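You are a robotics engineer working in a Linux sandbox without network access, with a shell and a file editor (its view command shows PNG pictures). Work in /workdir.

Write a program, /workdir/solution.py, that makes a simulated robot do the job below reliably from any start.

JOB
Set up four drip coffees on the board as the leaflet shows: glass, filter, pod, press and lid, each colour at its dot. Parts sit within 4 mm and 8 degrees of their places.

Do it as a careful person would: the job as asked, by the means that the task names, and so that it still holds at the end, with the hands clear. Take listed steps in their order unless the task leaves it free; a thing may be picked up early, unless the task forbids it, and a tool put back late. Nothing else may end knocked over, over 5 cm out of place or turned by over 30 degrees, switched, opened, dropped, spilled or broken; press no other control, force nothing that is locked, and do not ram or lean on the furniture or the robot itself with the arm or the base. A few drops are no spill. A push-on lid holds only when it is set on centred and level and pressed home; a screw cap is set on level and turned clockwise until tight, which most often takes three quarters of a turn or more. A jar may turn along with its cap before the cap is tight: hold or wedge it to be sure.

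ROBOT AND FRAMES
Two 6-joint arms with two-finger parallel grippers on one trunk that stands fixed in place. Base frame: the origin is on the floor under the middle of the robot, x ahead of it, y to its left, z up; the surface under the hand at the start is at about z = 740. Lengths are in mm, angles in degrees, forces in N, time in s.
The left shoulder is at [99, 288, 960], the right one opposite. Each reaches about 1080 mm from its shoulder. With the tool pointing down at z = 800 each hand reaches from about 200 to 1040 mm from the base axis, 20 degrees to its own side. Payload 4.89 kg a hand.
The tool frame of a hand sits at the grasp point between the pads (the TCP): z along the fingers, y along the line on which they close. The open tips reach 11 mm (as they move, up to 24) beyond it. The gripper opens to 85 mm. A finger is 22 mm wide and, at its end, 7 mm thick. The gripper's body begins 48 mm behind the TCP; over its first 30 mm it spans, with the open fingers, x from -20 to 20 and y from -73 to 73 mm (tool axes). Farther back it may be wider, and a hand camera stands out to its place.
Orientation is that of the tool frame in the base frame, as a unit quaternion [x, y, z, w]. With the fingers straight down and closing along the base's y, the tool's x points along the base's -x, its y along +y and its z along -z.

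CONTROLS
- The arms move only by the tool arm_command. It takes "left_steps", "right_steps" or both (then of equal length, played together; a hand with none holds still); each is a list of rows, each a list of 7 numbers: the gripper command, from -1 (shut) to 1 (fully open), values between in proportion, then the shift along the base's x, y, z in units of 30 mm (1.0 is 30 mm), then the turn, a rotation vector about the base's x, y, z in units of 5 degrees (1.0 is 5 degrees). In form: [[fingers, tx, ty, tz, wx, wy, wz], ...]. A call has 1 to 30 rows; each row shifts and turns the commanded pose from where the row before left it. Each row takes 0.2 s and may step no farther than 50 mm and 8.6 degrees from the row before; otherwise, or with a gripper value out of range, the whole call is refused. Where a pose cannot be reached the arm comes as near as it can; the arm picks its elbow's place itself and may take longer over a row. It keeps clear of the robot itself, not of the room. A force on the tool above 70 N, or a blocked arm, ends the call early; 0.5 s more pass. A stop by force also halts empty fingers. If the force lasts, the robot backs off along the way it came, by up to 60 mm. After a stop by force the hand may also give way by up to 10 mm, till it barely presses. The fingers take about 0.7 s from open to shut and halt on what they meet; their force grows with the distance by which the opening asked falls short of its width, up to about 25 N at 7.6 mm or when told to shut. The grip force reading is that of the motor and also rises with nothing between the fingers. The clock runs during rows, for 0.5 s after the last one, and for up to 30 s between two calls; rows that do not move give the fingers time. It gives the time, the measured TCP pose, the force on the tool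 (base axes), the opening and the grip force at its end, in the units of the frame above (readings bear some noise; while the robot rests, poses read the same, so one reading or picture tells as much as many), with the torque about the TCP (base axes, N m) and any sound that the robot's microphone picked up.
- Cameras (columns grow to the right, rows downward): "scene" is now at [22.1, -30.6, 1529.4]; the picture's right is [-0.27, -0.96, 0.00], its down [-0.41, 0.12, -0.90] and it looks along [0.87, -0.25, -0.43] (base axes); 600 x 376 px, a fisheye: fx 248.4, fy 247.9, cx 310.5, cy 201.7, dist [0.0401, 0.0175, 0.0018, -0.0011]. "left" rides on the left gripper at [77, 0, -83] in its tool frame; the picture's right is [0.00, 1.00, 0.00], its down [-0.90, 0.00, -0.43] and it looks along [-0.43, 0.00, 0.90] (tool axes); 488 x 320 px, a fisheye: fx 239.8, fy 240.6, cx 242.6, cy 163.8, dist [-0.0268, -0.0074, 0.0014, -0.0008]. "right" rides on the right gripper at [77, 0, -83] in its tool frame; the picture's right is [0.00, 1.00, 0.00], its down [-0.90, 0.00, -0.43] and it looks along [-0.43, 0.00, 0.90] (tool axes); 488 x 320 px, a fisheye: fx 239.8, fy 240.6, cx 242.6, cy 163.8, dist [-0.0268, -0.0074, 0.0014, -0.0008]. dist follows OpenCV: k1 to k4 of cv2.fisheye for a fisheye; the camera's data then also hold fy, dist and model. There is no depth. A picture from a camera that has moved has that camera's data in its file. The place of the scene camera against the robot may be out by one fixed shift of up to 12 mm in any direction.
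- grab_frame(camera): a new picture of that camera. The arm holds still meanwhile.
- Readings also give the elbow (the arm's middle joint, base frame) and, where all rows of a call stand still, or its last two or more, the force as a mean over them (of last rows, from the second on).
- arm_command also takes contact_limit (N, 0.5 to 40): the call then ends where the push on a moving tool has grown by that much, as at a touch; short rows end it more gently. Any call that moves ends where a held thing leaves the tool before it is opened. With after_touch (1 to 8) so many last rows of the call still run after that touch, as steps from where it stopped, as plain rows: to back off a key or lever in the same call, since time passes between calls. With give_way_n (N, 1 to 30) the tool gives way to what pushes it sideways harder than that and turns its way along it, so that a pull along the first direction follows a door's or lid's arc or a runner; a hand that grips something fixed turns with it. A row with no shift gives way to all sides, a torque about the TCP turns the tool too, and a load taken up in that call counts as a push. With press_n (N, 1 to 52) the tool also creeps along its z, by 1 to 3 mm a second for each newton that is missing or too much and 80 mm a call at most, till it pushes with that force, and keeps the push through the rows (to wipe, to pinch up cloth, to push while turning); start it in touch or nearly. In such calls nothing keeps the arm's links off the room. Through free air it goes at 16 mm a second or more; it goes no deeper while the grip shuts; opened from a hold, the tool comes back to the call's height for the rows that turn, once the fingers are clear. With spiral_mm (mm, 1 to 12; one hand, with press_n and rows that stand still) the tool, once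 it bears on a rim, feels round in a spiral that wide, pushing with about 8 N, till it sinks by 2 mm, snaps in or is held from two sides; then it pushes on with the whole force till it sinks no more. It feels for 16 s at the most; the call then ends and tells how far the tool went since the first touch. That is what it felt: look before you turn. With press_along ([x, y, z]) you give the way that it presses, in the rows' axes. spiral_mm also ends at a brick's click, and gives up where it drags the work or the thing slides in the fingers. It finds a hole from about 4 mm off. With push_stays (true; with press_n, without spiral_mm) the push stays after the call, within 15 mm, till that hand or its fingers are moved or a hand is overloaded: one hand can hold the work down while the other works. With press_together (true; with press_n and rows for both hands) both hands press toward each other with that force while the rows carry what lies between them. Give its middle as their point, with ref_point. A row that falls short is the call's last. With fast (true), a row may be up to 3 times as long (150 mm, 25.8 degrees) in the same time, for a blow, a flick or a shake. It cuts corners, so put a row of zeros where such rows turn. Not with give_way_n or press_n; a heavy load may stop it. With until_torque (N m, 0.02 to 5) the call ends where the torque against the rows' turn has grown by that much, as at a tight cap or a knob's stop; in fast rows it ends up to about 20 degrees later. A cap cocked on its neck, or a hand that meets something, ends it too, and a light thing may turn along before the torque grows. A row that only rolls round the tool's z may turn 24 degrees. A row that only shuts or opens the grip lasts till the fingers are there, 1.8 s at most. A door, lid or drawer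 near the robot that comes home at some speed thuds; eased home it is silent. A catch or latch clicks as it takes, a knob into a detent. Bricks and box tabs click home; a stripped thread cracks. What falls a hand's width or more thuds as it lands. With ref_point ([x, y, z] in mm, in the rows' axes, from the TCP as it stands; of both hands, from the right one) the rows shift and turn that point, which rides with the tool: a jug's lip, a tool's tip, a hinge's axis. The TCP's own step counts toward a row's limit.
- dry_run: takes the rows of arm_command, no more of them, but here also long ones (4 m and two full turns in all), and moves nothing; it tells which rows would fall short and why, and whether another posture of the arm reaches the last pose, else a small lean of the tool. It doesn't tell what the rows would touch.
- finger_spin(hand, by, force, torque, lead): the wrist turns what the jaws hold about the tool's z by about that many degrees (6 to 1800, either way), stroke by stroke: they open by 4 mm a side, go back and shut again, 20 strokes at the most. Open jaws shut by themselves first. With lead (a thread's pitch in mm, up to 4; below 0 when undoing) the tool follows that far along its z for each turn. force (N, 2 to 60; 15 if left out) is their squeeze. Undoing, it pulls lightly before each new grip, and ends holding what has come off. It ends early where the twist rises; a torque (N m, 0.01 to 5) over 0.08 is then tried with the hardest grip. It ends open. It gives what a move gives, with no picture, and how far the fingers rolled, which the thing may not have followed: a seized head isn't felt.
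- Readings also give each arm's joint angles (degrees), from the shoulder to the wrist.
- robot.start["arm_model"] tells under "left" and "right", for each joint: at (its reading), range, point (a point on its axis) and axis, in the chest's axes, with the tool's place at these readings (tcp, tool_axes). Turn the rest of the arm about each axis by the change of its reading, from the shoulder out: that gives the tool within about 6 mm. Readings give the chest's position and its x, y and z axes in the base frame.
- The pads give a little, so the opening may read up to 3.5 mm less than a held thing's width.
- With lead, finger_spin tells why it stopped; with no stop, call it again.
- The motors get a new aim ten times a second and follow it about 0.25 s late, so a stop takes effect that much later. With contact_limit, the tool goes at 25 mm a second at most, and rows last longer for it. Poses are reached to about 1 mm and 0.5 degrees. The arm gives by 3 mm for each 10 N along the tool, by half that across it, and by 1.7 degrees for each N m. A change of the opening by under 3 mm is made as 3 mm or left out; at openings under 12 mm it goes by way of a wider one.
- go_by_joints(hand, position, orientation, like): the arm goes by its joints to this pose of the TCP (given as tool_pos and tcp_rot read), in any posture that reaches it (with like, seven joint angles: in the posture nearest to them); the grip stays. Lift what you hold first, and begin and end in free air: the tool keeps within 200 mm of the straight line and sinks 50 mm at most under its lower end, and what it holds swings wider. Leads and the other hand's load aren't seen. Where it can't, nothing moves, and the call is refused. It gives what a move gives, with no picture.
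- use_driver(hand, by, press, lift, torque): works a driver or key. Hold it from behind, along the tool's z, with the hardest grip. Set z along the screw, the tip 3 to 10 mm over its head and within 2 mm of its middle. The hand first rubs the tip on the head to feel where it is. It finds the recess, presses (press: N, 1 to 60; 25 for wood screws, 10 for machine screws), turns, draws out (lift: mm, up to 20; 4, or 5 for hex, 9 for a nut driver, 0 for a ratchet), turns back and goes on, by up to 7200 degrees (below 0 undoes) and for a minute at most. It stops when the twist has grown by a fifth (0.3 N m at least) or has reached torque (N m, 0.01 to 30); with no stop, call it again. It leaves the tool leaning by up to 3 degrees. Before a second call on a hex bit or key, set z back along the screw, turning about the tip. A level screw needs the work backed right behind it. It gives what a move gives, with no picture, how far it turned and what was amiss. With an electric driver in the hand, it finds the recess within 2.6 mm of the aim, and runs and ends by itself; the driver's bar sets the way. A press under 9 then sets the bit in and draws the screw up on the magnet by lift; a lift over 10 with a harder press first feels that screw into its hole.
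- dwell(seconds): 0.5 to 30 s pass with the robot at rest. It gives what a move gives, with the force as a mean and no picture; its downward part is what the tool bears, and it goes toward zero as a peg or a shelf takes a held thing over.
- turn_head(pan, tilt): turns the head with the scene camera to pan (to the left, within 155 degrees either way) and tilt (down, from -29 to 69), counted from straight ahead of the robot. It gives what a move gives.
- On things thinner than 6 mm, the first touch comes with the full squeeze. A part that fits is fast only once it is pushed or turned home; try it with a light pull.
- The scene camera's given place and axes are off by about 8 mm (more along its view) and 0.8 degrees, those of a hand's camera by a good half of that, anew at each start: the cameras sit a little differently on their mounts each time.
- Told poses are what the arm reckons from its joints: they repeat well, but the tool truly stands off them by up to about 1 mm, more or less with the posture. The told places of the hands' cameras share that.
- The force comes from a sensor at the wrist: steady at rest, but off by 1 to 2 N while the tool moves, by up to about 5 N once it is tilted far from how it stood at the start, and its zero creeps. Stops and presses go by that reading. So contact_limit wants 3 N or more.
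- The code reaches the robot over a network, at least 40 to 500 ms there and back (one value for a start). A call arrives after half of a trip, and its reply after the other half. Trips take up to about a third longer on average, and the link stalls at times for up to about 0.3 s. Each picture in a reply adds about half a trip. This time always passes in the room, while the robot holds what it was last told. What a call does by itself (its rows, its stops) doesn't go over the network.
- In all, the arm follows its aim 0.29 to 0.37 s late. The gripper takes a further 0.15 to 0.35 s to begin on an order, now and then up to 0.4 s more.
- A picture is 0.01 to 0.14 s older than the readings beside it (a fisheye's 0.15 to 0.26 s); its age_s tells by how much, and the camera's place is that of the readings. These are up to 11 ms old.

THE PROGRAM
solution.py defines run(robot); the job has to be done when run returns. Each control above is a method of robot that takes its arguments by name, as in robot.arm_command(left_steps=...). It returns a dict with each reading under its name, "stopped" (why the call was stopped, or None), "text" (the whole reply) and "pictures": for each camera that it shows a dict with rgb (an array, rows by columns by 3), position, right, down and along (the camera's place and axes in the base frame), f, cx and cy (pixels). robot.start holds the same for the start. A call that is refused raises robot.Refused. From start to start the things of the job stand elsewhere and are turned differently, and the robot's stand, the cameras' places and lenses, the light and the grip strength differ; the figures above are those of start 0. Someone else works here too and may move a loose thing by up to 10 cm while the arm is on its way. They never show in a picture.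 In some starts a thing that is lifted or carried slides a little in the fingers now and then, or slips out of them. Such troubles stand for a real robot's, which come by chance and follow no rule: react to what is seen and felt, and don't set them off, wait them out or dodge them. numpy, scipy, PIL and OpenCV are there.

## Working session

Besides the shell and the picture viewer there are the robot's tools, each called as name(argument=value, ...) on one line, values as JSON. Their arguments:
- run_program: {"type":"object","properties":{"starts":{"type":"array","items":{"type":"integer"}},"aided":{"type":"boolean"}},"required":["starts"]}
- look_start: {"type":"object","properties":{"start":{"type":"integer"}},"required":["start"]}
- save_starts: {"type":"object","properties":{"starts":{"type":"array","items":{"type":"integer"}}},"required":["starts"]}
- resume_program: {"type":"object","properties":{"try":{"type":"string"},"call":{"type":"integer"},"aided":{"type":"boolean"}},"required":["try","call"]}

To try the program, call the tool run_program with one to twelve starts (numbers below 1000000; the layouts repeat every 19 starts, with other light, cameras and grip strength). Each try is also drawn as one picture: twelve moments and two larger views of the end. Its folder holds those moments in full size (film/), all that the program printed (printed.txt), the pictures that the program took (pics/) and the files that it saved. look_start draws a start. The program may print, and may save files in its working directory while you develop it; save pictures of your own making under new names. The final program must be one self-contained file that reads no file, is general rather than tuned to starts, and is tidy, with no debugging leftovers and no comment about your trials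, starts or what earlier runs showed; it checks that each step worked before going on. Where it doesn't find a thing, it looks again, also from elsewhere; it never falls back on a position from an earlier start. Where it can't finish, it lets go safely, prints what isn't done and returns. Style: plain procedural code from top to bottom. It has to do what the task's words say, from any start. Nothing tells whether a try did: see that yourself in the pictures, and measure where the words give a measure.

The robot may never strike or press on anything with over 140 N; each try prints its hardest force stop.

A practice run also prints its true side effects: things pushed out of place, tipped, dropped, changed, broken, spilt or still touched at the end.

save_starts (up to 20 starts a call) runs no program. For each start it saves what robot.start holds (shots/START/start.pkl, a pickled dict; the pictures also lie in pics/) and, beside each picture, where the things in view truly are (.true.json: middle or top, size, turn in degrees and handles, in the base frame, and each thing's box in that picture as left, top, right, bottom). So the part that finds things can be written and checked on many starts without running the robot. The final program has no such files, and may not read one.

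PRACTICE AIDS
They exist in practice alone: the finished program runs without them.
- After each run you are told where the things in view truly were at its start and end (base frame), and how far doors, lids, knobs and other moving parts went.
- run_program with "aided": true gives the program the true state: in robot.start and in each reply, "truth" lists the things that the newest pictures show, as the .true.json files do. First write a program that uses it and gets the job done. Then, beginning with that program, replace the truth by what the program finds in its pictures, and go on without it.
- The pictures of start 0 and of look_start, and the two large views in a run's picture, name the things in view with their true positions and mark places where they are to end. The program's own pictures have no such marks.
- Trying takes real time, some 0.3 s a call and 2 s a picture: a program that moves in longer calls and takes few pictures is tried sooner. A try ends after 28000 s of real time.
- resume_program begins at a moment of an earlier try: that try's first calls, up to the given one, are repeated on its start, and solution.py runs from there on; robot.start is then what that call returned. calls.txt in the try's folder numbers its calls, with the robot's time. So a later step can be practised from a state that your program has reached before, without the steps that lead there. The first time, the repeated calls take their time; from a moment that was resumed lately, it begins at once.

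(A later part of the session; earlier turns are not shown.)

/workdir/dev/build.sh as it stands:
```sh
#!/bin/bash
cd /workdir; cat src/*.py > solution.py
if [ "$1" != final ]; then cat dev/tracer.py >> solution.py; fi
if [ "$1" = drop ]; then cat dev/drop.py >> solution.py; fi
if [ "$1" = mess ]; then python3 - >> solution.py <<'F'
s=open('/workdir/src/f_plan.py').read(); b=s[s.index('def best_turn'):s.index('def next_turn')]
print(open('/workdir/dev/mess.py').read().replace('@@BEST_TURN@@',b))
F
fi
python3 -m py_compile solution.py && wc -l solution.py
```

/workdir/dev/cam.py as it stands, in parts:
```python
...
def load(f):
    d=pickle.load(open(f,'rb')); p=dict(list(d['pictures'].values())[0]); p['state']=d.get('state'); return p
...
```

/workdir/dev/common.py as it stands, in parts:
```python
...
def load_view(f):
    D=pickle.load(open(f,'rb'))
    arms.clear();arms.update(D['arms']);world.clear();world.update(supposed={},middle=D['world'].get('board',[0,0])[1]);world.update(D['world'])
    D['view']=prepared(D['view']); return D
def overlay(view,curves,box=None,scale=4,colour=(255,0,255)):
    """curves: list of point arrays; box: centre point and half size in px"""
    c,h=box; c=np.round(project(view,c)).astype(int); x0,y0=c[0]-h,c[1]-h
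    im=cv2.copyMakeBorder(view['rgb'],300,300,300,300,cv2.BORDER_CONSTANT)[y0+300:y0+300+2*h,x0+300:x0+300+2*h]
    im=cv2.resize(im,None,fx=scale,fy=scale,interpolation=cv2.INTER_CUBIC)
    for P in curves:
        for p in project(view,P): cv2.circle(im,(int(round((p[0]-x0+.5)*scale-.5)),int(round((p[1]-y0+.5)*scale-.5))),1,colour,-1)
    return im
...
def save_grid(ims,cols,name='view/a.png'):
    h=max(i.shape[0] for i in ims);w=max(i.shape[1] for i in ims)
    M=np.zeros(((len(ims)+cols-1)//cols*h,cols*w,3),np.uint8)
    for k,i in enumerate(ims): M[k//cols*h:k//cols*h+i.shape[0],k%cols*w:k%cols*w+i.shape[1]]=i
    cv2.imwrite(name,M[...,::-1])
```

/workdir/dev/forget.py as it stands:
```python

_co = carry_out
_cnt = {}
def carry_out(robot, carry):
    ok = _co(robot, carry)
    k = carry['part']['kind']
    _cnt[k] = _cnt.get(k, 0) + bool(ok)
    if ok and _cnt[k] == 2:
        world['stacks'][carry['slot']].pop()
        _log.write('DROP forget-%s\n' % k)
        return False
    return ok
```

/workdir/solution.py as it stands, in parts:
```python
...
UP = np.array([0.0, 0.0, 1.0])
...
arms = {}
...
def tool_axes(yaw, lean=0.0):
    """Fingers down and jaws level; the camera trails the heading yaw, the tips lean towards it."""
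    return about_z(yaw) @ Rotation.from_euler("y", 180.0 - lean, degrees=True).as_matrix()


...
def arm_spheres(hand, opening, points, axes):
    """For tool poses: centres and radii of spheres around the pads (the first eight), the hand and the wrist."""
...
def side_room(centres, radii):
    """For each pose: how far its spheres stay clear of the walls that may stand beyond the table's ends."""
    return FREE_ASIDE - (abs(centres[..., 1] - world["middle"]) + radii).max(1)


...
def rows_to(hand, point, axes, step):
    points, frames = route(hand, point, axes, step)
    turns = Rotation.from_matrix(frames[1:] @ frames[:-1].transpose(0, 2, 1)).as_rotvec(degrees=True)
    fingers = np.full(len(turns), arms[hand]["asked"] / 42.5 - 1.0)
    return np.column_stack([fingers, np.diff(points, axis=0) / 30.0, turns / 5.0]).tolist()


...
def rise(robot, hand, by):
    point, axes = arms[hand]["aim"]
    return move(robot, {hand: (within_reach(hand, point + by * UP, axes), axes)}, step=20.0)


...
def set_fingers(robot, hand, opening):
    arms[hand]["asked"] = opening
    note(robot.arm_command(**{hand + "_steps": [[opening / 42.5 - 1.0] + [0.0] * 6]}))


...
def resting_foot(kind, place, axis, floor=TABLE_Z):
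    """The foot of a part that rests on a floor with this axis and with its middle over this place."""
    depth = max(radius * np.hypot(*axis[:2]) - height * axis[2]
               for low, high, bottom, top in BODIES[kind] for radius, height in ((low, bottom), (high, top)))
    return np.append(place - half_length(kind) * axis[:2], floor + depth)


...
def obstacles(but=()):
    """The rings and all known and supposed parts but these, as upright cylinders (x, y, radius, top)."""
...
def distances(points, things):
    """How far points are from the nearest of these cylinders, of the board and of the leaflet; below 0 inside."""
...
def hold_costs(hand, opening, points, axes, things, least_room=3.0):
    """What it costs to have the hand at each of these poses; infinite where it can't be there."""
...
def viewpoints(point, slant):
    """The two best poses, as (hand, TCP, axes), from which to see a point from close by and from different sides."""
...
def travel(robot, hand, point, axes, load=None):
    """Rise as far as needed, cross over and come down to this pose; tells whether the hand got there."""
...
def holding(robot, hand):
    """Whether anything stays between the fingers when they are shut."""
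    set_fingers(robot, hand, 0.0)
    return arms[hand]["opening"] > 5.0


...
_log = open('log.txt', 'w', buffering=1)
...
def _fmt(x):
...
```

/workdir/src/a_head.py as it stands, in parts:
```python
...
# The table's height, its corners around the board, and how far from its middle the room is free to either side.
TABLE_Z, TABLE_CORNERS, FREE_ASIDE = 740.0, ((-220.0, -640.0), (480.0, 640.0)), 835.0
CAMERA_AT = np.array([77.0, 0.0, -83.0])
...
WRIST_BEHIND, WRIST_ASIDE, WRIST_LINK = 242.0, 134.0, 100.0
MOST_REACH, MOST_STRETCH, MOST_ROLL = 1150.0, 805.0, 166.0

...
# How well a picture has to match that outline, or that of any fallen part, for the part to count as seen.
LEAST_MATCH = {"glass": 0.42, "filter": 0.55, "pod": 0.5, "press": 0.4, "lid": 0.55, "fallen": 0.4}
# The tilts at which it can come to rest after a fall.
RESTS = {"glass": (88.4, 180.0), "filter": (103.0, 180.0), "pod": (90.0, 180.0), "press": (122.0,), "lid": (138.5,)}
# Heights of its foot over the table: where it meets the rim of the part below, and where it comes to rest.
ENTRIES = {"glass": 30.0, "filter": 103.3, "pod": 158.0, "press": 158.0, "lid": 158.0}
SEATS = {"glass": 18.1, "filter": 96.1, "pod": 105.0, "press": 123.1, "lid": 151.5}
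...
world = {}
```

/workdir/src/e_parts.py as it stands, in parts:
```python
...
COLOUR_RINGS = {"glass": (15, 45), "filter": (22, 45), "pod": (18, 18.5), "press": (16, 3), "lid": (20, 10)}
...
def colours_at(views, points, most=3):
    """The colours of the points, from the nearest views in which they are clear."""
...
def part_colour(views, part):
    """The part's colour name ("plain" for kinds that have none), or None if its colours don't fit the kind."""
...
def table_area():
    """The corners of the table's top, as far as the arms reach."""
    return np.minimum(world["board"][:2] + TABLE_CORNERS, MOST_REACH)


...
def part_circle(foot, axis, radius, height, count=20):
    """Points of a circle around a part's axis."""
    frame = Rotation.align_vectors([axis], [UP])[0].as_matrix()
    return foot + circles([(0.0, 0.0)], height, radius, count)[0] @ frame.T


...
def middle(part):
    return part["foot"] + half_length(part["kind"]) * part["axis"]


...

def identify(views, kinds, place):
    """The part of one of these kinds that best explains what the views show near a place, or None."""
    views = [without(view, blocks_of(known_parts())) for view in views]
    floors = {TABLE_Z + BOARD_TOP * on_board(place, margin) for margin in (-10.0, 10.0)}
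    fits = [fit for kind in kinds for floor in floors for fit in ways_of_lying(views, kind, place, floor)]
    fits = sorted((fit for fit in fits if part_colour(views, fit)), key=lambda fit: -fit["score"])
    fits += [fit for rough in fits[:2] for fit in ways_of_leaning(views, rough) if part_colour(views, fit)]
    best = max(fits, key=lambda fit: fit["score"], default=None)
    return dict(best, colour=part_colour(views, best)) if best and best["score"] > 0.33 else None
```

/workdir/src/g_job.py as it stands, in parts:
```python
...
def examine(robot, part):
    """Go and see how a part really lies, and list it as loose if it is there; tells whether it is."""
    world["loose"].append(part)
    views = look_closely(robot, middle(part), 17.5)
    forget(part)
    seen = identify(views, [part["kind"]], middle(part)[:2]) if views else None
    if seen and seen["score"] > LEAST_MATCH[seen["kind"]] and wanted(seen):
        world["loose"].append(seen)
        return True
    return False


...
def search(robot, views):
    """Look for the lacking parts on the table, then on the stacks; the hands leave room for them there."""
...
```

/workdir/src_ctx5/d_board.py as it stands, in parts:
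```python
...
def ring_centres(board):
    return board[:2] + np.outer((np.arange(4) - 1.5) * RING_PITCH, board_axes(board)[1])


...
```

```bash
cd /workdir && cat > dev/t_exs.py <<'F'
import re,glob,math,collections
R=collections.defaultdict(list)
for d in sorted(glob.glob('runs/01[0-7]*')):
    try: ls=open(d+'/log.txt').read().split('\n')
    except: continue
    for i,l in enumerate(ls):
        if l.strip().startswith('examine') and 'kind:' in ls[i-1].split('->')[-1]:
            p=ls[i-1].split('->')[-1]; k=re.search(r'kind:(\w+)',p)[1]; s=float(re.search(r'score:([\d.]+)',p)[1])
            f=[float(x) for x in re.search(r'foot:\[([^\]]*)\]',p)[1].split(',')]; az=float(re.search(r'axis:\[[^,]*,[^,]*,([^\]]*)\]',p)[1])
            tr=' '.join(x for x in ls[max(i-12,0):i] if 'look_closely' in x)
            aided='[' in tr
            t='?' if not aided else 'T' if any(math.hypot(int(m[1])-f[0],int(m[2])-f[1])<50 for m in re.finditer(k+r'\[(-?\d+), (-?\d+)',tr)) else 'F'
            R[k].append((s,'%.2f%s%s(%s t%d x%d)'%(s,t,'' if 'True' in l else '!',d[6:8]+'/'+d[-3:],math.degrees(math.acos(max(-1,min(1,az)))),f[0])))
for k,v in R.items(): print(k,len(v),' '.join(x for s,x in sorted(v) if 0.4<s<0.64))
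F
python3 dev/t_exs.py
```

```text
glass 100 0.42?!(16/141 t88 x1183) 0.44?!(16/141 t88 x851) 0.44?(17/159 t180 x485) 0.44F(14/154 t88 x996) 0.45?!(16/141 t88 x1198) 0.47F(14/154 t88 x1015) 0.48T(11/127 t88 x904) 0.52T(14/150 t88 x863) 0.52T(14/150 t88 x863) 0.53T(14/150 t0 x858) 0.55T(14/150 t88 x930) 0.56T(14/150 t0 x898) 0.59T(11/123 t88 x933) 0.59T(14/150 t0 x856) 0.62?(11/123 t88 x1014) 0.62T(11/123 t88 x884) 0.62T(13/148 t88 x769) 0.62T(14/156 t88 x784) 0.63T(12/134 t0 x941) 0.63T(14/156 t0 x698)
lid 51 0.56T(14/154 t138 x750) 0.58T(12/133 t138 x596) 0.59T(14/154 t138 x751) 0.62T(14/154 t138 x750) 0.63T(14/154 t138 x750)
filter 62 0.44F!(11/125 t103 x610) 0.46F!(11/125 t103 x617) 0.47F!(11/125 t103 x611) 0.49F!(11/125 t103 x610) 0.57?!(17/141 t0 x658)
pod 104 0.41?!(11/123 t90 x1067) 0.41?!(17/141 t180 x689) 0.42?!(11/123 t180 x1078) 0.43?!(17/141 t90 x626) 0.46?!(17/141 t180 x609) 0.46?(11/123 t90 x1061) 0.46?(11/123 t90 x1062) 0.47?(11/123 t90 x1060) 0.47?(11/123 t90 x1061) 0.51?(17/141 t176 x648) 0.52?(17/141 t180 x645) 0.52?(17/141 t180 x655) 0.58T(12/130 t90 x620) 0.58T(14/150 t0 x661) 0.58T(14/151 t0 x534) 0.59?(17/141 t177 x648) 0.60?(17/141 t177 x647) 0.61?(17/141 t180 x648) 0.62?(17/141 t180 x647) 0.62?(17/141 t180 x647) 0.62T(12/130 t180 x618) 0.62T(14/151 t0 x537) 0.63?(17/141 t177 x648) 0.63F(12/131 t90 x599) 0.63T(14/151 t0 x536)
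press 46 0.42?(17/159 t135 x1121) 0.45?(17/159 t122 x1126) 0.46T(11/127 t0 x475) 0.46T(12/131 t122 x572) 0.49T(14/150 t0 x619) 0.52?(12/134 t7 x880) 0.52T(12/130 t122 x537) 0.52T(12/131 t122 x572) 0.55T(12/130 t122 x536) 0.56T(14/153 t0 x644) 0.57?(12/134 t0 x880) 0.57T(12/136 t122 x550) 0.58?(14/150 t0 x574) 0.58T(11/125 t0 x495) 0.58T(12/133 t0 x586) 0.59?(17/159 t0 x528) 0.59F(12/134 t122 x664) 0.59F(12/135 t122 x559) 0.59T(12/136 t122 x550) 0.60T(11/125 t0 x475) 0.60T(12/131 t0 x585) 0.61?(17/159 t0 x528) 0.61F(14/154 t0 x531) 0.61T(14/153 t0 x679) 0.61T(14/153 t122 x656) 0.62?(12/129 t122 x537) 0.62?(12/129 t122 x537)
```

```bash
cd /workdir && python3 - <<'F'
import glob,pickle,numpy as np
M=[]
for d in sorted(glob.glob('runs/01[234]*')+glob.glob('runs/009*')):
    fs=sorted(glob.glob(d+'/v*.pkl'))[:30]
    for f in fs:
        D=pickle.load(open(f,'rb'))
        if D['caller']=='take':
            b=D['world']['board']; P=np.array([p['foot'][:2] for p in D['world']['loose']+[D['loc']['part']]])
            M.append((int(d[-3:])%19,*b[:2].round(),P[:,0].max().round(),*(P-b[:2]).min(0).round(),*(P-b[:2]).max(0).round())); break
M={m[0]:m for m in M}
for k in sorted(M): print([int(x) for x in M[k]])
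F
```

```text
[0, 754, 50, 974, -178, -417, 220, 435]
[1, 804, 0, 981, -169, -478, 177, 439]
[2, 703, 50, 926, -212, -457, 223, 446]
[3, 703, -100, 955, -196, -491, 252, 429]
[4, 653, 0, 897, -174, -506, 244, 464]
[5, 653, -100, 970, -182, -514, 317, 495]
[6, 653, -51, 931, -193, -503, 278, 430]
[7, 654, -50, 808, -171, -493, 154, 493]
[8, 654, 0, 812, -158, -418, 158, 441]
[9, 753, -50, 914, -193, -513, 161, 487]
[10, 753, 50, 971, -198, -408, 218, 476]
[11, 653, -100, 863, -186, -412, 210, 531]
[12, 653, 0, 876, -183, -529, 223, 469]
[13, 654, 50, 867, -179, -443, 213, 454]
[14, 652, -100, 910, -161, -504, 258, 479]
[15, 653, -50, 909, -217, -486, 256, 429]
[16, 704, 50, 883, -177, -411, 179, 460]
[17, 753, -101, 919, -183, -417, 166, 481]
[18, 654, -1, 867, -215, -517, 213, 438]
```

```bash
cd /workdir && python3 - <<'F'
def sub(p,old,new,n=1):
    s=open(p).read(); assert s.count(old)==n,(p,old,s.count(old)); open(p,'w').write(s.replace(old,new))
sub('src/a_head.py','((-220.0, -640.0), (480.0, 640.0))','((-245.0, -655.0), (490.0, 655.0))')
sub('src/a_head.py','MOST_ROLL = 1150.0,','MOST_ROLL = 1100.0,')
sub('src/a_head.py','''"lid": 0.55, "fallen": 0.4}
''','''"lid": 0.55, "fallen": 0.4}
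# The same for close views of a part that is being searched for.
LEAST_FIND = {"glass": 0.45, "filter": 0.56, "pod": 0.52, "press": 0.42, "lid": 0.49}
''')
sub('src/g_job.py','seen["score"] > LEAST_MATCH[seen["kind"]]','seen["score"] > LEAST_FIND[seen["kind"]]')
sub('src/e_parts.py','''def identify(views, kinds, place):''','''def plausible(views, part):
    """Whether the part has the colours of its kind, and lies over the table and not inside a known thing."""
    centre, (low, high) = middle(part), table_area()
    clear = distances(centre, obstacles(world["supposed"].values())) > -12.0
    return clear and (centre[:2] > low).all() and (centre[:2] < high).all() and part_colour(views, part)


def identify(views, kinds, place):''')
sub('src/e_parts.py','if part_colour(views, fit))','if plausible(views, fit))')
sub('src/e_parts.py','if part_colour(views, fit)]','if plausible(views, fit)]')
F
dev/build.sh final; awk 'length>120' solution.py; (time python3 dev/t_idall.py runs/014_* runs/017_*) 2>&1 | cut -c1-170 | tail -50
```

```text
1589 solution.py
multiprocessing.pool.RemoteTraceback: 
"""
Traceback (most recent call last):
  File "/workdir/dev/t_idall.py", line 15, in job
    T=[(t['centre'],t['tilt']) for t in D['truth'] if NM[t['name']]==k and np.linalg.norm(np.array(t['centre'][:2])-D['loc']['point'][:2])<40]
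                                        ~^^^^^^^^^
TypeError: 'NoneType' object is not iterable
"""

The above exception was the direct cause of the following exception:

Traceback (most recent call last):
  File "/workdir/dev/t_idall.py", line 18, in <module>
    R=[r for r in Pool(os.cpu_count()).map(job,J) if r]
                  ~~~~~~~~~~~~~~~~~~~~~~~~^^^^^^^
TypeError: 'NoneType' object is not iterable

real	2m13.641s
user	3m57.599s
sys	0m4.911s
```

```bash
cd /workdir && sed -i "s/for t in D\['truth'\] if/for t in (D['truth'] or []) if/" dev/t_idall.py && (time python3 dev/t_idall.py runs/014_* runs/017_* runs/012_*) 2>&1 | cut -c1-150 | tail -60
```

```text
DIFF 014_start151:577 pod old [536.  92. 750.] t0 h0 s0.00 new [534.  89. 759.] t29 h6 s0.70 truth [([533.0, 89.0, 759.0], 30)]
DIFF 014_start151:613 pod old [537.  92. 750.] t0 h0 s0.00 new [534.  89. 759.] t30 h5 s0.70 truth [([533.0, 89.0, 759.0], 30)]
DIFF 014_start151:649 pod old [537.  91. 750.] t0 h0 s0.00 new [534.  89. 759.] t30 h6 s0.70 truth [([533.0, 89.0, 759.0], 30)]
DIFF 014_start151:685 pod old None new [533.  89. 762.] t24 h26 s0.65 truth [([533.0, 89.0, 759.0], 30)]
DIFF 014_start151:713 pod old [535.  89. 756.] t0 h-6 s0.00 new [534.  89. 759.] t30 h4 s0.68 truth [([533.0, 89.0, 759.0], 30)]
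DIFF 017_start141:210 filter old None new None truth []
DIFF 017_start141:236 filter old [659.  64. 790.] t0 h0 s0.00 new None truth []
DIFF 017_start141:245 filter old None new None truth []
DIFF 017_start141:381 pod old [ 656. -164.  768.] t180 h0 s0.00 new [ 650. -181.  782.] t90 h39 s0.44 truth []
DIFF 017_start141:472 pod old [648. 164. 772.] t177 h45 s0.00 new [609. 190. 750.] t180 h0 s0.43 truth []
DIFF 017_start141:520 pod old [649. 163. 772.] t177 h12 s0.00 new [608. 190. 750.] t180 h0 s0.43 truth []
DIFF 017_start141:568 pod old [648. 164. 772.] t177 h58 s0.00 new [646. 175. 782.] t90 h-72 s0.50 truth []
DIFF 017_start141:616 pod old [649. 164. 771.] t176 h58 s0.00 new [609. 190. 750.] t180 h0 s0.41 truth []
DIFF 017_start141:664 pod old [646. 166. 768.] t180 h0 s0.00 new [606. 189. 750.] t180 h0 s0.41 truth []
DIFF 017_start141:712 pod old [648. 163. 772.] t180 h67 s0.00 new [609. 189. 750.] t179 h0 s0.43 truth []
DIFF 017_start141:760 pod old [648. 162. 770.] t180 h-3 s0.00 new [606. 183. 750.] t180 h0 s0.42 truth []
DIFF 017_start141:868 pod old [647. 163. 770.] t180 h120 s0.00 new [634. 172. 782.] t90 h-27 s0.46 truth []
DIFF 017_start159:194 glass old None new None truth []
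DIFF 017_start159:302 glass old None new None truth []
DIFF 017_start159:342 glass old None new None truth []
DIFF 017_start159:351 glass old None new None truth []
DIFF 012_start129:294 pod old [514. 263. 764.] t90 h-179 s0.00 new [514. 262. 764.] t90 h0 s0.70 truth [([513.0, 263.0, 764.0], 90)]
DIFF 012_start130:222 pod old [618. 333. 750.] t180 h0 s0.00 new [613. 328. 764.] t90 h48 s0.63 truth [([613.0, 328.0, 764.0], 90)]
DIFF 012_start130:250 pod old [613. 328. 764.] t90 h-139 s0.00 new [613. 328. 764.] t90 h48 s0.62 truth [([613.0, 328.0, 764.0], 90)]
DIFF 012_start130:374 pod old [540. 392. 764.] t90 h-162 s0.00 new [540. 391. 764.] t90 h16 s0.73 truth [([540.0, 392.0, 764.0], 90)]
DIFF 012_start131:396 pod old [600.  13. 764.] t90 h89 s0.00 new [600.  13. 764.] t90 h-90 s0.69 truth []
DIFF 012_start131:424 pod old [600.  13. 764.] t90 h89 s0.00 new [599.  13. 764.] t90 h-90 s0.66 truth []
DIFF 012_start131:534 pod old [601. 231. 764.] t90 h179 s0.00 new [601. 231. 764.] t90 h0 s0.71 truth []
DIFF 012_start131:584 pod old [602. 230. 764.] t90 h-178 s0.00 new [602. 230. 764.] t90 h1 s0.71 truth []
DIFF 012_start131:634 pod old [601. 230. 764.] t90 h-179 s0.00 new [601. 229. 764.] t90 h0 s0.75 truth []
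DIFF 012_start131:684 pod old [601. 230. 764.] t90 h-178 s0.00 new [602. 230. 764.] t90 h1 s0.73 truth []
DIFF 012_start132:420 pod old [502.  70. 764.] t90 h105 s0.00 new [502.  70. 764.] t90 h-76 s0.74 truth []
DIFF 012_start132:540 pod old [485.  56. 764.] t90 h120 s0.00 new [485.  56. 764.] t90 h-59 s0.74 truth []
DIFF 012_start132:568 pod old [485.  56. 764.] t90 h119 s0.00 new [485.  56. 764.] t90 h-60 s0.75 truth []
DIFF 012_start132:637 pod old [500. 387. 764.] t90 h-166 s0.00 new [501. 386. 764.] t90 h13 s0.72 truth []
DIFF 012_start132:687 pod old [500. 387. 764.] t90 h-164 s0.00 new [501. 387. 764.] t90 h15 s0.73 truth []
DIFF 012_start132:787 pod old [514. 375. 764.] t90 h-165 s0.00 new [514. 375. 764.] t90 h14 s0.70 truth []
DIFF 012_start133:202 filter old None new [ 770. -315.  774.] t103 h-170 s0.74 truth [([770.0, -315.0, 775.0], 103)]
DIFF 012_start133:384 filter old None new [ 809. -335.  781.] t163 h21 s0.44 truth []
DIFF 012_start133:392 filter old None new [ 805. -339.  771.] t176 h-23 s0.72 truth []
DIFF 012_start133:882 lid old [ 606. -342.  756.] t138 h20 s0.00 new [ 593. -353.  754.] t0 h0 s0.97 truth [([593.0, -353.0, 754.0], 0)]
DIFF 012_start134:481 pod old [653. 144. 764.] t90 h-118 s0.00 new [653. 144. 764.] t90 h60 s0.70 truth []
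DIFF 012_start134:509 pod old [653. 144. 764.] t90 h-119 s0.00 new [653. 145. 764.] t90 h60 s0.71 truth []
DIFF 012_start134:757 press old [ 882. -379.  765.] t7 h-32 s0.00 new [ 875. -376.  757.] t0 h0 s0.86 truth []
DIFF 012_start135:238 pod old [512. 217. 764.] t90 h-150 s0.00 new [513. 216. 764.] t90 h28 s0.74 truth []
DIFF 012_start135:372 pod old [587. 463. 764.] t90 h-167 s0.00 new [587. 462. 764.] t90 h13 s0.72 truth []
DIFF 012_start136:258 filter old None new None truth []
DIFF 012_start136:386 pod old [575.  59. 764.] t90 h102 s0.00 new [575.  59. 764.] t90 h-75 s0.77 truth []
DIFF 012_start136:484 pod old [597. 162. 764.] t90 h-17 s0.00 new [597. 161. 764.] t90 h163 s0.73 truth [([597.0, 162.0, 764.0], 90)]
DIFF 012_start136:976 lid old [ 819. -173.  756.] t138 h-17 s0.00 new [ 819. -175.  756.] t138 h-31 s0.85 truth [([819.0, -175.0, 755.0], 140)]
DIFF 012_start136:1008 lid old [ 819. -173.  756.] t138 h-18 s0.00 new [ 818. -175.  756.] t138 h-34 s0.85 truth [([819.0, -175.0, 755.0], 140)]
glass [0.34, 0.34, 0.35, 0.38, 0.44, 0.52, 0.52, 0.53]
filter [0.7, 0.72, 0.73, 0.74, 0.74, 0.74, 0.78, 0.78]
pod [0.41, 0.43, 0.46, 0.7, 0.7, 0.71, 0.71, 0.71]
press [0.46, 0.49, 0.52, 0.52, 0.55, 0.56, 0.57, 0.57]
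lid [0.56, 0.59, 0.62, 0.63, 0.68, 0.81, 0.81, 0.82]

real	6m7.506s
user	10m53.540s
sys	0m11.781s
```

```bash
cd /workdir && cat > dev/wall.py <<'F'

# ================= practice harness: tips parts over near the table's left end
MOST_ROUNDS, MOST_SETBACKS = 150, 30
_put = put
_dr = {'rng': np.random.default_rng(5), 'done': set()}
def put(robot, hand, load, axes, slot):
    rng = _dr['rng']; kind = load['kind']
    if hand == 'left' and kind not in _dr['done'] and kind != 'pod':
        _dr['done'].add(kind)
        start, ax = arms[hand]['aim']; lean = np.degrees(np.arcsin(-ax[2, 0]))
        for _ in range(400):
            place = world['board'][:2] + (rng.uniform(-120, 60), rng.uniform(540, 580))
            to = tool_axes(rng.uniform(-180, 180), rng.choice([-1, 1]) * rng.uniform(40, 54))
            foot = resting_foot(kind, place, to @ load['axis']) + 25 * UP
            at = foot - to @ load['foot']
            if abs(np.degrees(np.arcsin(-to[2, 0])) - lean) > 38 and hold_costs(hand, 85.0, at[None], to[None], obstacles(), 10.0)[0] < np.inf:
                if travel(robot, hand, at, to, load):
                    set_fingers(robot, hand, 85.0); _log.write('DROP %s at %s\n' % (kind, _fmt(at))); rise(robot, hand, 90.0)
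                holding(robot, hand)
                return None
    return _put(robot, hand, load, axes, slot)
_route = route
def route(hand, point, axes, step):
    r = _route(hand, point, axes, step)
    m = side_room(*arm_spheres(hand, 85.0, *r)).min()
    if m < 8: _log.write('WALL room %.0f\n' % m)
    return r
F
dev/build.sh && cat dev/wall.py >> solution.py && python3 -m py_compile solution.py
```

```text
1671 solution.py
```

run_program(starts=[138,106,108])

```text
start 138: the program ran to its end; ended at 1163 s after 653 calls; force stops 0; side effects: none; picture: runs/018_start138/film.png
truly, at the start (base frame, mm): coffee glass middle [798.0, 138.0, 783.0], turned 82.0 degrees; drip filter middle [633.0, -422.0, 771.0], turned -107.0 degrees; coffee pod middle [610.0, 396.0, 749.0], turned -57.0 degrees; filter press middle [488.0, -36.0, 756.0], turned -104.0 degrees; filter lid middle [479.0, -497.0, 754.0], turned -85.0 degrees; coffee glass middle [831.0, -364.0, 783.0], turned -11.0 degrees; drip filter middle [664.0, 194.0, 771.0], turned -69.0 degrees; coffee pod middle [550.0, 280.0, 749.0], turned -22.0 degrees; filter press middle [472.0, -122.0, 756.0], turned -94.0 degrees; filter lid middle [503.0, -387.0, 754.0], turned -39.0 degrees; coffee glass middle [927.0, 285.0, 783.0], turned -149.0 degrees; drip filter middle [727.0, -615.0, 771.0], turned 165.0 degrees; coffee pod middle [485.0, 139.0, 749.0], turned -72.0 degrees; filter press middle [519.0, -200.0, 756.0], turned 113.0 degrees; filter lid middle [801.0, 8.0, 754.0], turned -87.0 degrees; coffee glass middle [970.0, -466.0, 783.0], turned -58.0 degrees
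truly, at the end (base frame, mm): coffee glass middle [652.0, 46.0, 801.0], turned 67.0 degrees; drip filter middle [653.0, 46.0, 867.0], turned -62.0 degrees; filter lid middle [654.0, 47.0, 906.0], turned -25.0 degrees; coffee glass middle [653.0, -246.0, 801.0], turned 27.0 degrees; drip filter middle [654.0, -51.0, 867.0], turned -91.0 degrees; filter lid middle [654.0, -52.0, 906.0], turned -1.0 degrees; coffee glass middle [653.0, -52.0, 801.0], turned 85.0 degrees; drip filter middle [653.0, -149.0, 867.0], turned -135.0 degrees; filter lid middle [653.0, -150.0, 906.0], turned 40.0 degrees; coffee glass middle [654.0, -149.0, 801.0], turned -36.0 degrees; drip filter middle [653.0, -247.0, 867.0], turned -104.0 degrees; filter lid middle [653.0, -246.0, 906.0], turned -72.0 degrees

start 106: the program ran to its end; ended at 3274 s after 1568 calls; force stops 0; side effects: phin filter4 on the floor; picture: runs/018_start106/film.png
truly, at the start (base frame, mm): coffee glass middle [769.0, 114.0, 783.0], turned 22.0 degrees; drip filter middle [571.0, -391.0, 771.0], turned -83.0 degrees; coffee pod middle [617.0, 431.0, 749.0], turned -55.0 degrees; filter press middle [475.0, -29.0, 756.0], turned 84.0 degrees; filter lid middle [537.0, -512.0, 754.0], turned -4.0 degrees; coffee glass middle [841.0, -287.0, 783.0], turned 86.0 degrees; drip filter middle [606.0, 175.0, 771.0], turned -91.0 degrees; coffee pod middle [572.0, 318.0, 749.0], turned -30.0 degrees; filter press middle [467.0, -140.0, 756.0], turned -93.0 degrees; filter lid middle [476.0, -380.0, 754.0], turned 174.0 degrees; coffee glass middle [745.0, 406.0, 783.0], turned 44.0 degrees; drip filter middle [690.0, -393.0, 771.0], turned -87.0 degrees; coffee pod middle [488.0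, 242.0, 749.0], turned 167.0 degrees; filter press middle [486.0, -216.0, 756.0], turned -142.0 degrees; filter lid middle [785.0, -20.0, 754.0], turned 86.0 degrees; coffee glass middle [861.0, -465.0, 783.0], turned 124.0 degrees
truly, at the end (base frame, mm): coffee glass middle [653.0, 47.0, 801.0], turned 14.0 degrees; drip filter middle [653.0, 47.0, 867.0], turned -38.0 degrees; coffee pod middle [617.0, 431.0, 749.0], turned -55.0 degrees; filter press middle [475.0, -29.0, 756.0], turned 84.0 degrees; filter lid middle [537.0, -512.0, 754.0], turned -4.0 degrees; coffee glass middle [654.0, -149.0, 801.0], turned 124.0 degrees; drip filter middle [652.0, -52.0, 867.0], turned -112.0 degrees; coffee pod middle [572.0, 318.0, 749.0], turned -30.0 degrees; filter press middle [467.0, -140.0, 756.0], turned -93.0 degrees; filter lid middle [476.0, -380.0, 754.0], turned 174.0 degrees; coffee glass middle [653.0, -52.0, 801.0], turned -85.0 degrees; drip filter middle [654.0, -150.0, 867.0], turned -65.0 degrees; coffee pod middle [488.0, 242.0, 749.0], turned 167.0 degrees; filter press middle [486.0, -216.0, 756.0], turned -142.0 degrees; filter lid middle [785.0, -20.0, 754.0], turned 86.0 degrees; coffee glass middle [653.0, -246.0, 801.0], turned 139.0 degrees
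Not done at ring 1 from the right: filter, pod, press, lid
Not done at ring 2 from the right: pod, press, lid
Not done at ring 3 from the right: pod, press, lid
Not done at ring 4 from the right: pod, press, lid

start 108: the program ran to its end; ended at 1120 s after 625 calls; force stops 0; side effects: none; picture: runs/018_start108/film.png
truly, at the start (base frame, mm): coffee glass middle [776.0, 351.0, 783.0], turned -12.0 degrees; drip filter middle [614.0, -252.0, 771.0], turned -62.0 degrees; coffee pod middle [475.0, 439.0, 749.0], turned -105.0 degrees; filter press middle [507.0, 88.0, 756.0], turned -84.0 degrees; filter lid middle [515.0, -367.0, 754.0], turned -169.0 degrees; coffee glass middle [831.0, -232.0, 783.0], turned -155.0 degrees; drip filter middle [653.0, 353.0, 771.0], turned -100.0 degrees; coffee pod middle [555.0, 369.0, 749.0], turned -96.0 degrees; filter press middle [516.0, 16.0, 756.0], turned -86.0 degrees; filter lid middle [492.0, -274.0, 754.0], turned -64.0 degrees; coffee glass middle [866.0, 415.0, 783.0], turned 115.0 degrees; drip filter middle [691.0, -394.0, 771.0], turned -140.0 degrees; coffee pod middle [486.0, 270.0, 749.0], turned -128.0 degrees; filter press middle [479.0, -86.0, 756.0], turned -88.0 degrees; filter lid middle [791.0, 109.0, 754.0], turned -2.0 degrees; coffee glass middle [828.0, -331.0, 783.0], turned -25.0 degrees
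truly, at the end (base frame, mm): coffee glass middle [652.0, 98.0, 801.0], turned -56.0 degrees; drip filter middle [654.0, 197.0, 867.0], turned -25.0 degrees; filter lid middle [654.0, 198.0, 906.0], turned -125.0 degrees; coffee glass middle [653.0, -96.0, 801.0], turned -125.0 degrees; drip filter middle [653.0, 99.0, 867.0], turned -137.0 degrees; filter lid middle [654.0, 99.0, 906.0], turned -34.0 degrees; coffee glass middle [653.0, 196.0, 801.0], turned 92.0 degrees; drip filter middle [654.0, 2.0, 867.0], turned -103.0 degrees; filter lid middle [653.0, 2.0, 906.0], turned -57.0 degrees; coffee glass middle [654.0, 2.0, 801.0], turned -4.0 degrees; drip filter middle [653.0, -97.0, 867.0], turned -56.0 degrees; filter lid middle [653.0, -97.0, 906.0], turned -172.0 degrees
```

```bash
cd /workdir && W=1100 python3 dev/summ.py runs/018_*; for d in runs/018_*; do grep WALL $d/log.txt | sort | uniq -c | sort -k4 -n | head -5 | tr '\n' ';'; echo; done
```

```text
018_start106 END clock 3274 cpu 1656 stacks [1, 2, 2, 2] lowers 9 | 
  SLIP take glass #43, surv, ex#71:glass 88@735,443 s0.77, T(glass -6>-6 c56), ex#148:glass 88@696,431 s0.70, T(glass -42>42 c16), ex#169:glass 0@725,403 s0.74, 
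  DROP filter #198, surv, insp, 
  SLIP put filter #289, fail put filter #290, surv, ex#317:filter 0@590,210 s0.95, insp, 
  SLIP put filter #351, fail put filter #352, surv, ex#379:filter 0@590,212 s0.95, insp, surv, insp, surv, insp, surv, insp, surv, insp, surv, insp, surv, insp, surv, insp, surv, insp, surv, insp, surv, insp, surv, insp, surv, insp, surv, insp, surv, insp, surv, insp, surv, insp, surv, insp, surv, insp, surv, insp, surv, insp, surv, insp, surv, insp, surv, insp, surv, insp, surv, insp, surv, insp
018_start108 END clock 1120 cpu 175 stacks [5, 5, 5, 5] lowers 21 | 
  DROP glass #46, surv, ex#75:glass 0@712,627 s0.77, fail take glass #96, surv, ex#122:glass 0@913,-290 s0.75, 
  DROP filter #187, surv, ex#216:filter 0@636,612 s0.95, 
  DROP press #386, surv, ex#415:press 0@716,643 s0.76, 
  DROP lid #555, surv, ex#584:lid 0@675,637 s0.93, surv
018_start138 END clock 1163 cpu 174 stacks [5, 5, 5, 5] lowers 22 | 
  DROP glass #64, surv, ex#93:glass 88@678,461 s0.82, T(glass 35>-48 c31), ex#150:glass 0@690,327 s0.80, 
  DROP filter #179, surv, ex#208:filter 0@651,510 s0.95, 
  SLIP put press #374, fail put press #375, surv, ex#402:press 0@502,-111 s0.63, 
  DROP press #432, surv, ex#461:press 0@684,454 s0.68, 
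  DROP lid #546, surv, ex#575:lid 0@557,445 s0.96, surv
```

```bash
cd /workdir && cat > dev/tmp.py <<'F'
exec(open('/workdir/dev/common.py').read())
D=load_view('runs/016_start159/v0101.pkl'); v=D['view']
arms['left']['aim']=(np.array([380.,520,1040]),tool_axes(0.))
for goal in (v['tool']+(0,30,0),np.array([600.,560,900])):
    for ax in (v['axes'],tool_axes(-90.,54.)):
        P,F=route('left',goal,ax,45.); c,r=arm_spheres('left',85.,P,F)
        R=np.array(rows_to('left',goal,ax,45.))
        print(goal.round(),'end',P[-1].round(),'max y of hand',(c[...,1]+r).max().round(),'longest row',np.linalg.norm(R[:,1:4],axis=1).max().round(2)*30)
print([(h,a.round()) for h,a,_ in viewpoints(np.array([395.,784,767]),17.5)],[(h,a.round()) for h,a,_ in viewpoints(np.array([600.,590,767]),17.5)])
F
python3 dev/tmp.py; dev/build.sh && cat dev/forget.py >> solution.py && python3 -m py_compile solution.py
```

```text
[416. 808. 867.] end [416. 724. 867.] max y of hand 784.0 longest row 42.3
[416. 808. 867.] end [416. 529. 867.] max y of hand 800.0 longest row 17.7
[600. 560. 900.] end [600. 560. 900.] max y of hand 687.0 longest row 33.0
[600. 560. 900.] end [600. 485. 900.] max y of hand 796.0 longest row 21.9
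[('left', array([395., 745., 869.]))] [('left', array([624., 604., 841.])), ('left', array([593., 616., 841.]))]
1671 solution.py
```

run_program(starts=[141])

```text
start 141: the program ran to its end; ended at 1787 s after 930 calls; force stops 0; side effects: none; picture: runs/019_start141/film.png
truly, at the start (base frame, mm): coffee glass middle [811.0, 174.0, 783.0], turned 116.0 degrees; drip filter middle [661.0, -272.0, 771.0], turned -7.0 degrees; coffee pod middle [505.0, 441.0, 749.0], turned -73.0 degrees; filter press middle [503.0, 76.0, 756.0], turned -74.0 degrees; filter lid middle [507.0, -408.0, 754.0], turned -96.0 degrees; coffee glass middle [786.0, -288.0, 783.0], turned 114.0 degrees; drip filter middle [627.0, 272.0, 771.0], turned -81.0 degrees; coffee pod middle [525.0, 321.0, 749.0], turned 129.0 degrees; filter press middle [495.0, -19.0, 756.0], turned 65.0 degrees; filter lid middle [512.0, -304.0, 754.0], turned -72.0 degrees; coffee glass middle [799.0, 342.0, 783.0], turned -11.0 degrees; drip filter middle [648.0, -402.0, 771.0], turned 19.0 degrees; coffee pod middle [526.0, 243.0, 749.0], turned -92.0 degrees; filter press middle [532.0, -117.0, 756.0], turned -96.0 degrees; filter lid middle [795.0, -25.0, 754.0], turned 153.0 degrees; coffee glass middle [800.0, -419.0, 783.0], turned 175.0 degrees
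truly, at the end (base frame, mm): coffee glass middle [652.0, 49.0, 801.0], turned 87.0 degrees; drip filter middle [652.0, 148.0, 867.0], turned 35.0 degrees; filter press middle [503.0, 76.0, 756.0], turned -74.0 degrees; filter lid middle [507.0, -408.0, 754.0], turned -96.0 degrees; coffee glass middle [653.0, -49.0, 801.0], turned 145.0 degrees; drip filter middle [651.0, 49.0, 867.0], turned -104.0 degrees; filter press middle [495.0, -19.0, 756.0], turned 65.0 degrees; filter lid middle [512.0, -304.0, 754.0], turned -72.0 degrees; coffee glass middle [652.0, 147.0, 801.0], turned -33.0 degrees; drip filter middle [654.0, -49.0, 867.0], turned 63.0 degrees; coffee pod middle [653.0, 147.0, 872.0], turned -100.0 degrees; filter press middle [532.0, -117.0, 756.0], turned -96.0 degrees; filter lid middle [795.0, -25.0, 754.0], turned 153.0 degrees; coffee glass middle [652.0, -147.0, 801.0], turned -163.0 degrees; drip filter middle [651.0, -147.0, 867.0], turned -54.0 degrees; filter press middle [515.0, -215.0, 756.0], turned -86.0 degrees
Not done at ring 1 from the right: pod, press, lid
Not done at ring 2 from the right: press, lid
Not done at ring 3 from the right: press, lid
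Not done at ring 4 from the right: press, lid
```

```bash
cd /workdir && W=900 python3 dev/summ.py runs/019_*; grep -n "fit_seat\|DROP\|> inspect\|next_carry (pod" runs/019_start141/log.txt | sed -n 7,22p | cut -c1-200
```

```text
019_start141 END clock 1787 cpu 640 stacks [2, 3, 3, 3] lowers 13 | 
  DROP forget-glass #69, surv, insp, fail take glass #151, surv, ex#177:glass 0@813,174 s0.58, fail take filter #216, surv, ex#243:filter 0@728,-271 s0.92, 
  DROP forget-filter #261, surv, ex#288:filter 180@622,179 s0.36!, ex#316:none!, insp, 
  DROP forget-pod #396, surv, ex#443:pod 180@607,188 s0.38!, ex#452:none!, insp, insp, insp, insp, surv, ex#557:pod 180@609,187 s0.36!, insp, surv, ex#610:pod 180@603,182 s0.42!, ex#619:pod 95@703,-183 s0.41!, insp, surv, ex#671:pod 180@604,183 s0.45!, ex#680:pod 180@689,-191 s0.46!, insp, surv, ex#732:pod 90@626,174 s0.46!, ex#741:pod 180@688,-187 s0.45!, insp, surv, ex#793:pod 90@625,173 s0.48!, ex#802:pod 90@683,-161 s0.35!, insp, surv, ex#854:pod 90@625,176 s0.43!, ex#863:pod 180@689,-187 s0.46!, insp, surv, ex#915:pod 180@608,188 s0.42!, ex#923:pod 180@690,-188 s0.51!, insp
541:next_carry (pod (0 1 2 3)) -> {cost:1.63 hand:left part:{kind:pod colour:plain foot:[524.5,321.7,740.0] axis:[0.000,0.000,1.000] score:0.81} slot:2 take:yl(45,0.0) put:yl(-22,0.0)}
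573:next_carry (pod (0 1 3)) -> {cost:1.36 hand:left part:{kind:pod colour:plain foot:[504.5,441.7,740.0] axis:[0.000,0.000,1.000] score:0.79} slot:3 take:yl(22,0.0) put:yl(-15,0.0)}
605:DROP forget-pod
678: > inspect ( 0)
684:  fit_seat ((view456 view458) {kind:pod colour:plain foot:[653.6,-147.3,845.0] axis:[0.000,0.000,1.000]}) -> ([648.0,-147.8,900.1] [0.005,0.010,1.000] 0.48)
685:  fit_seat ((view456 view458) {kind:filter colour:blue foot:[653.3,-148.0,836.1] axis:[0.000,0.000,1.000]}) -> ([650.7,-146.3,836.1] [0.000,0.000,1.000] 0.97)
687: > inspect ( 1)
693:  fit_seat ((view461 view463) {kind:pod colour:plain foot:[653.5,-49.3,845.0] axis:[0.000,0.000,1.000]}) -> ([654.2,-49.3,901.5] [-0.033,0.101,0.994] 0.53)
694:  fit_seat ((view461 view463) {kind:filter colour:green foot:[652.0,-48.1,836.1] axis:[0.000,0.000,1.000]}) -> ([654.9,-50.2,835.5] [0.022,-0.013,1.000] 0.82)
696: > inspect ( 3)
701:  fit_seat ((view465 view467) {kind:pod colour:plain foot:[653.4,146.7,845.0] axis:[0.000,0.000,1.000]}) -> ([652.1,149.5,845.0] [0.000,0.000,1.000] 0.90)
702:  fit_seat ((view465 view467) {kind:filter colour:red foot:[653.4,146.7,836.1] axis:[0.000,0.000,1.000]}) -> ([652.5,148.9,839.0] [0.015,0.012,1.000] 0.96)
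705:next_carry (pod (0 1 3)) -> {cost:1.01 hand:right part:{kind:pod colour:plain foot:[521.5,151.7,740.0] axis:[0.000,0.000,1.000] score:0.89} slot:1 take:yl(38,0.0) put:yl(22,0.0)}
738:next_carry (pod (0 3)) -> {cost:0.68 hand:right part:{kind:pod colour:plain foot:[525.5,242.7,740.0] axis:[0.000,0.000,1.000] score:0.85} slot:3 take:yl(45,0.0) put:yl(38,0.0)}
770:> inspect ( 3)
776: fit_seat ((view509 view511) {kind:pod colour:plain foot:[652.8,146.2,845.0] axis:[0.000,0.000,1.000]}) -> ([655.3,147.3,865.5] [-0.040,0.022,0.999] 0.96)
```

```bash
cd /workdir && cat > dev/tmp.py <<'F'
exec(open('/workdir/dev/common.py').read())
ims=[]
for d,ns,foot in (('019_start141',(397,465,467),(652.1,149.5,845.)),('019_start141',(456,458,461),(653.6,-147.3,845.))):
  for n in ns:
    D=load_view('runs/%s/v%04d.pkl'%(d,n)); v=D['view']; f=np.array(foot if n!=461 else (653.5,-49.3,845.))
    cs=[part_circle(f,UP,r,18.5) for r in (9.,18.)]
    l,b=[np.median(colours_at([v],c),0) for c in cs]
    print(n,l,b,cv2.cvtColor(np.float32([[b]]),cv2.COLOR_RGB2HSV)[0,0].round(2),round(l[1]/b[1],2))
    ims.append(overlay(v,cs,(f+18*UP,65),3))
save_grid(ims,3)
F
python3 dev/tmp.py
```

```text
397 [33.  19.  12.5] [82.  47.5 38.5] [12.41  0.53 82.  ] 0.4
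465 [36.5 23.  14.5] [29.5 25.5 16. ] [42.22  0.46 29.5 ] 0.9
467 [40.  24.5 15.5] [35.  31.5 21. ] [45.   0.4 35. ] 0.78
456 [ 5.5 26.  71. ] [ 4.5 22.5 62. ] [221.22   0.93  62.  ] 1.16
458 [ 6. 26. 70.] [ 6.  25.5 65. ] [220.17   0.91  65.  ] 1.02
461 [ 6.  49.5 16. ] [ 6.5 45.  15.5] [134.03   0.86  45.  ] 1.1
```

View /workdir/view/a.png

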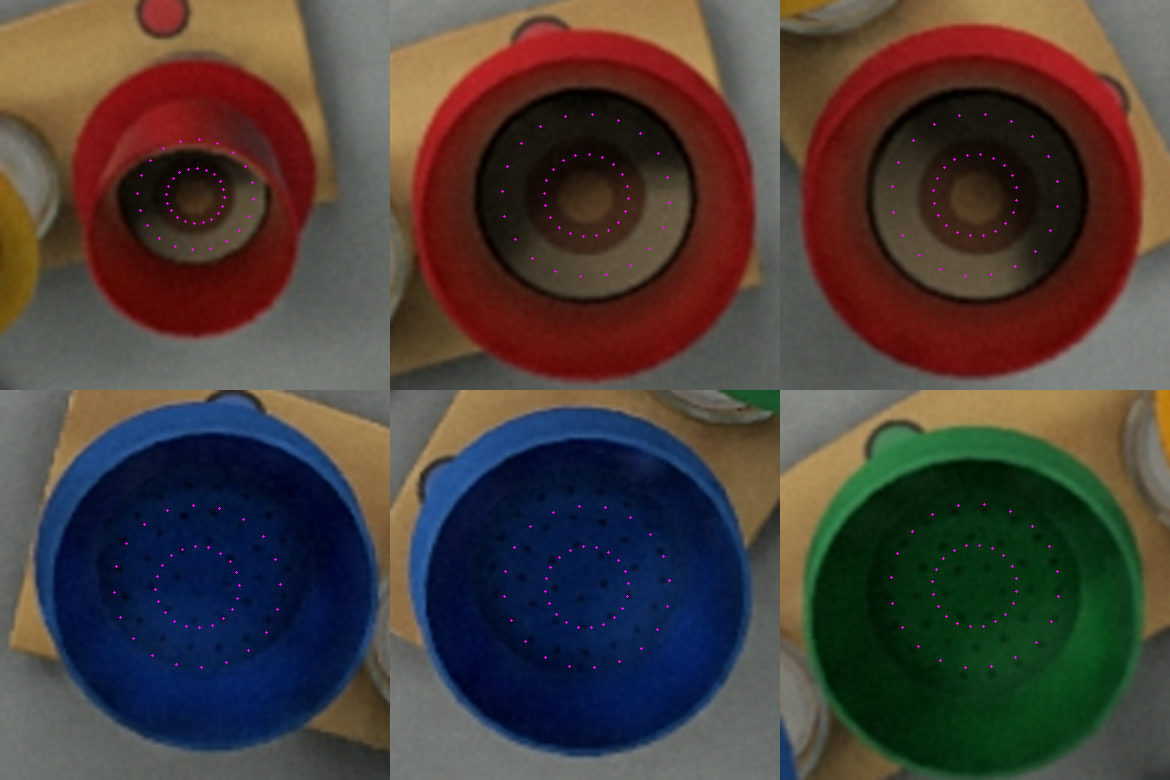

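```bash
cd /workdir && cat > dev/t_lab3.py <<'F'
exec(open('/workdir/dev/common.py').read())
import collections
from multiprocessing import Pool
def job(f):
    D=pickle.load(open(f,'rb'))
    if D['caller']!='carry_out': 
        if f[5:17] not in('019_start141',) or int(f[-8:-4]) not in (465,467,456,458,461,463): return []
        n=int(f[-8:-4]); slot=3 if n>464 else 0 if n<460 else 1
        p=dict(kind='pod' if n>464 else 'filter',foot=np.append(ring_centres(D['world']['board'])[slot],0))
    else:
        p=D['loc'].get('placed'); slot=D['loc']['slot']
        if not isinstance(p,dict) or p['kind'] not in('pod','press','filter'): return []
    v=load_view(f)['view']; col=world['colours'][slot]; out=[]
    hyp='pod' if p['kind']=='filter' else None
    for hyp in (('pod',) if p['kind']=='filter' else ('pod','press') if p['kind']=='pod' else ('press',)):
        foot=np.append(p['foot'][:2],TABLE_Z+SEATS[hyp]); h=COLOUR_RINGS[hyp][1]
        l,b=[colours_at([v],part_circle(foot,UP,r,h)) for r in (9.,18.)]
        if not len(l) or not len(b): continue
        body=colours_at([v],part_circle(foot,UP,*COLOUR_RINGS[hyp]))
        sat=lambda c:1-c.min(-1)/(c.max(-1)+1e-6)
        out.append(((p['kind'],hyp,col),[np.median(l[:,1])/np.median(b[:,1]),l[:,1].mean()/b[:,1].mean(),np.percentile(l[:,1],80)/np.percentile(b[:,1],80),sat(np.median(body,0)),sat(np.percentile(body,80,axis=0))]))
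    return out
R=collections.defaultdict(list)
for o in Pool(2).map(job,sorted(glob.glob('runs/01[2-9]*/v*.pkl'))+sorted(glob.glob('runs/009*/v*.pkl')),50):
    for k,x in o: R[k].append(x)
print('is hyp colour n | median mean p80 | sat(median) sat(p80)')
for k in sorted(R):
    a=np.array(R[k]); print('%-6s %-5s %-6s'%k,len(a),' | '.join('%.2f %.2f'%(a[:,i].min(),a[:,i].max()) for i in range(5)))
F
time python3 dev/t_lab3.py 2>&1 | grep -v Warn
```

```text
is hyp colour n | median mean p80 | sat(median) sat(p80)
filter pod   blue   44 0.62 1.20 | 0.79 1.16 | 0.59 1.18 | 0.74 0.95 | 0.67 0.91
filter pod   green  44 1.07 1.33 | 0.96 1.16 | 0.68 1.00 | 0.81 0.93 | 0.54 0.83
filter pod   red    41 0.12 1.50 | 0.20 0.85 | 0.11 1.00 | 0.85 0.97 | 0.77 0.94
filter pod   yellow 42 0.79 1.24 | 0.91 1.14 | 0.74 0.98 | 0.93 0.97 | 0.77 0.92
pod    pod   blue   36 0.29 0.53 | 0.30 0.50 | 0.35 0.46 | 0.08 0.57 | 0.07 0.46
pod    pod   green  39 0.27 0.43 | 0.32 0.45 | 0.33 0.45 | 0.22 0.41 | 0.21 0.39
pod    pod   red    43 0.35 1.66 | 0.39 1.13 | 0.37 1.05 | 0.35 0.61 | 0.31 0.49
pod    pod   yellow 39 0.25 0.64 | 0.30 0.53 | 0.31 0.45 | 0.32 0.70 | 0.29 0.57
pod    press blue   36 0.32 0.60 | 0.31 0.58 | 0.34 0.49 | 0.05 0.53 | 0.06 0.53
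pod    press green  39 0.31 0.48 | 0.34 0.48 | 0.35 0.46 | 0.22 0.43 | 0.20 0.39
pod    press red    43 0.38 1.46 | 0.41 1.06 | 0.39 0.91 | 0.28 0.60 | 0.26 0.40
pod    press yellow 39 0.28 0.65 | 0.31 0.57 | 0.31 0.49 | 0.29 0.56 | 0.26 0.50
press  press blue   36 1.08 1.22 | 1.12 1.34 | 1.04 1.59 | 0.02 0.35 | 0.02 0.38
press  press green  36 0.96 1.17 | 1.00 1.33 | 0.92 1.69 | 0.15 0.27 | 0.13 0.30
press  press red    36 1.11 1.29 | 1.24 1.48 | 1.05 1.89 | 0.11 0.36 | 0.12 0.48
press  press yellow 36 0.90 1.20 | 0.97 1.28 | 0.86 1.30 | 0.11 0.33 | 0.11 0.41
real	0m43.423s
user	0m18.280s
sys	0m9.123s
```

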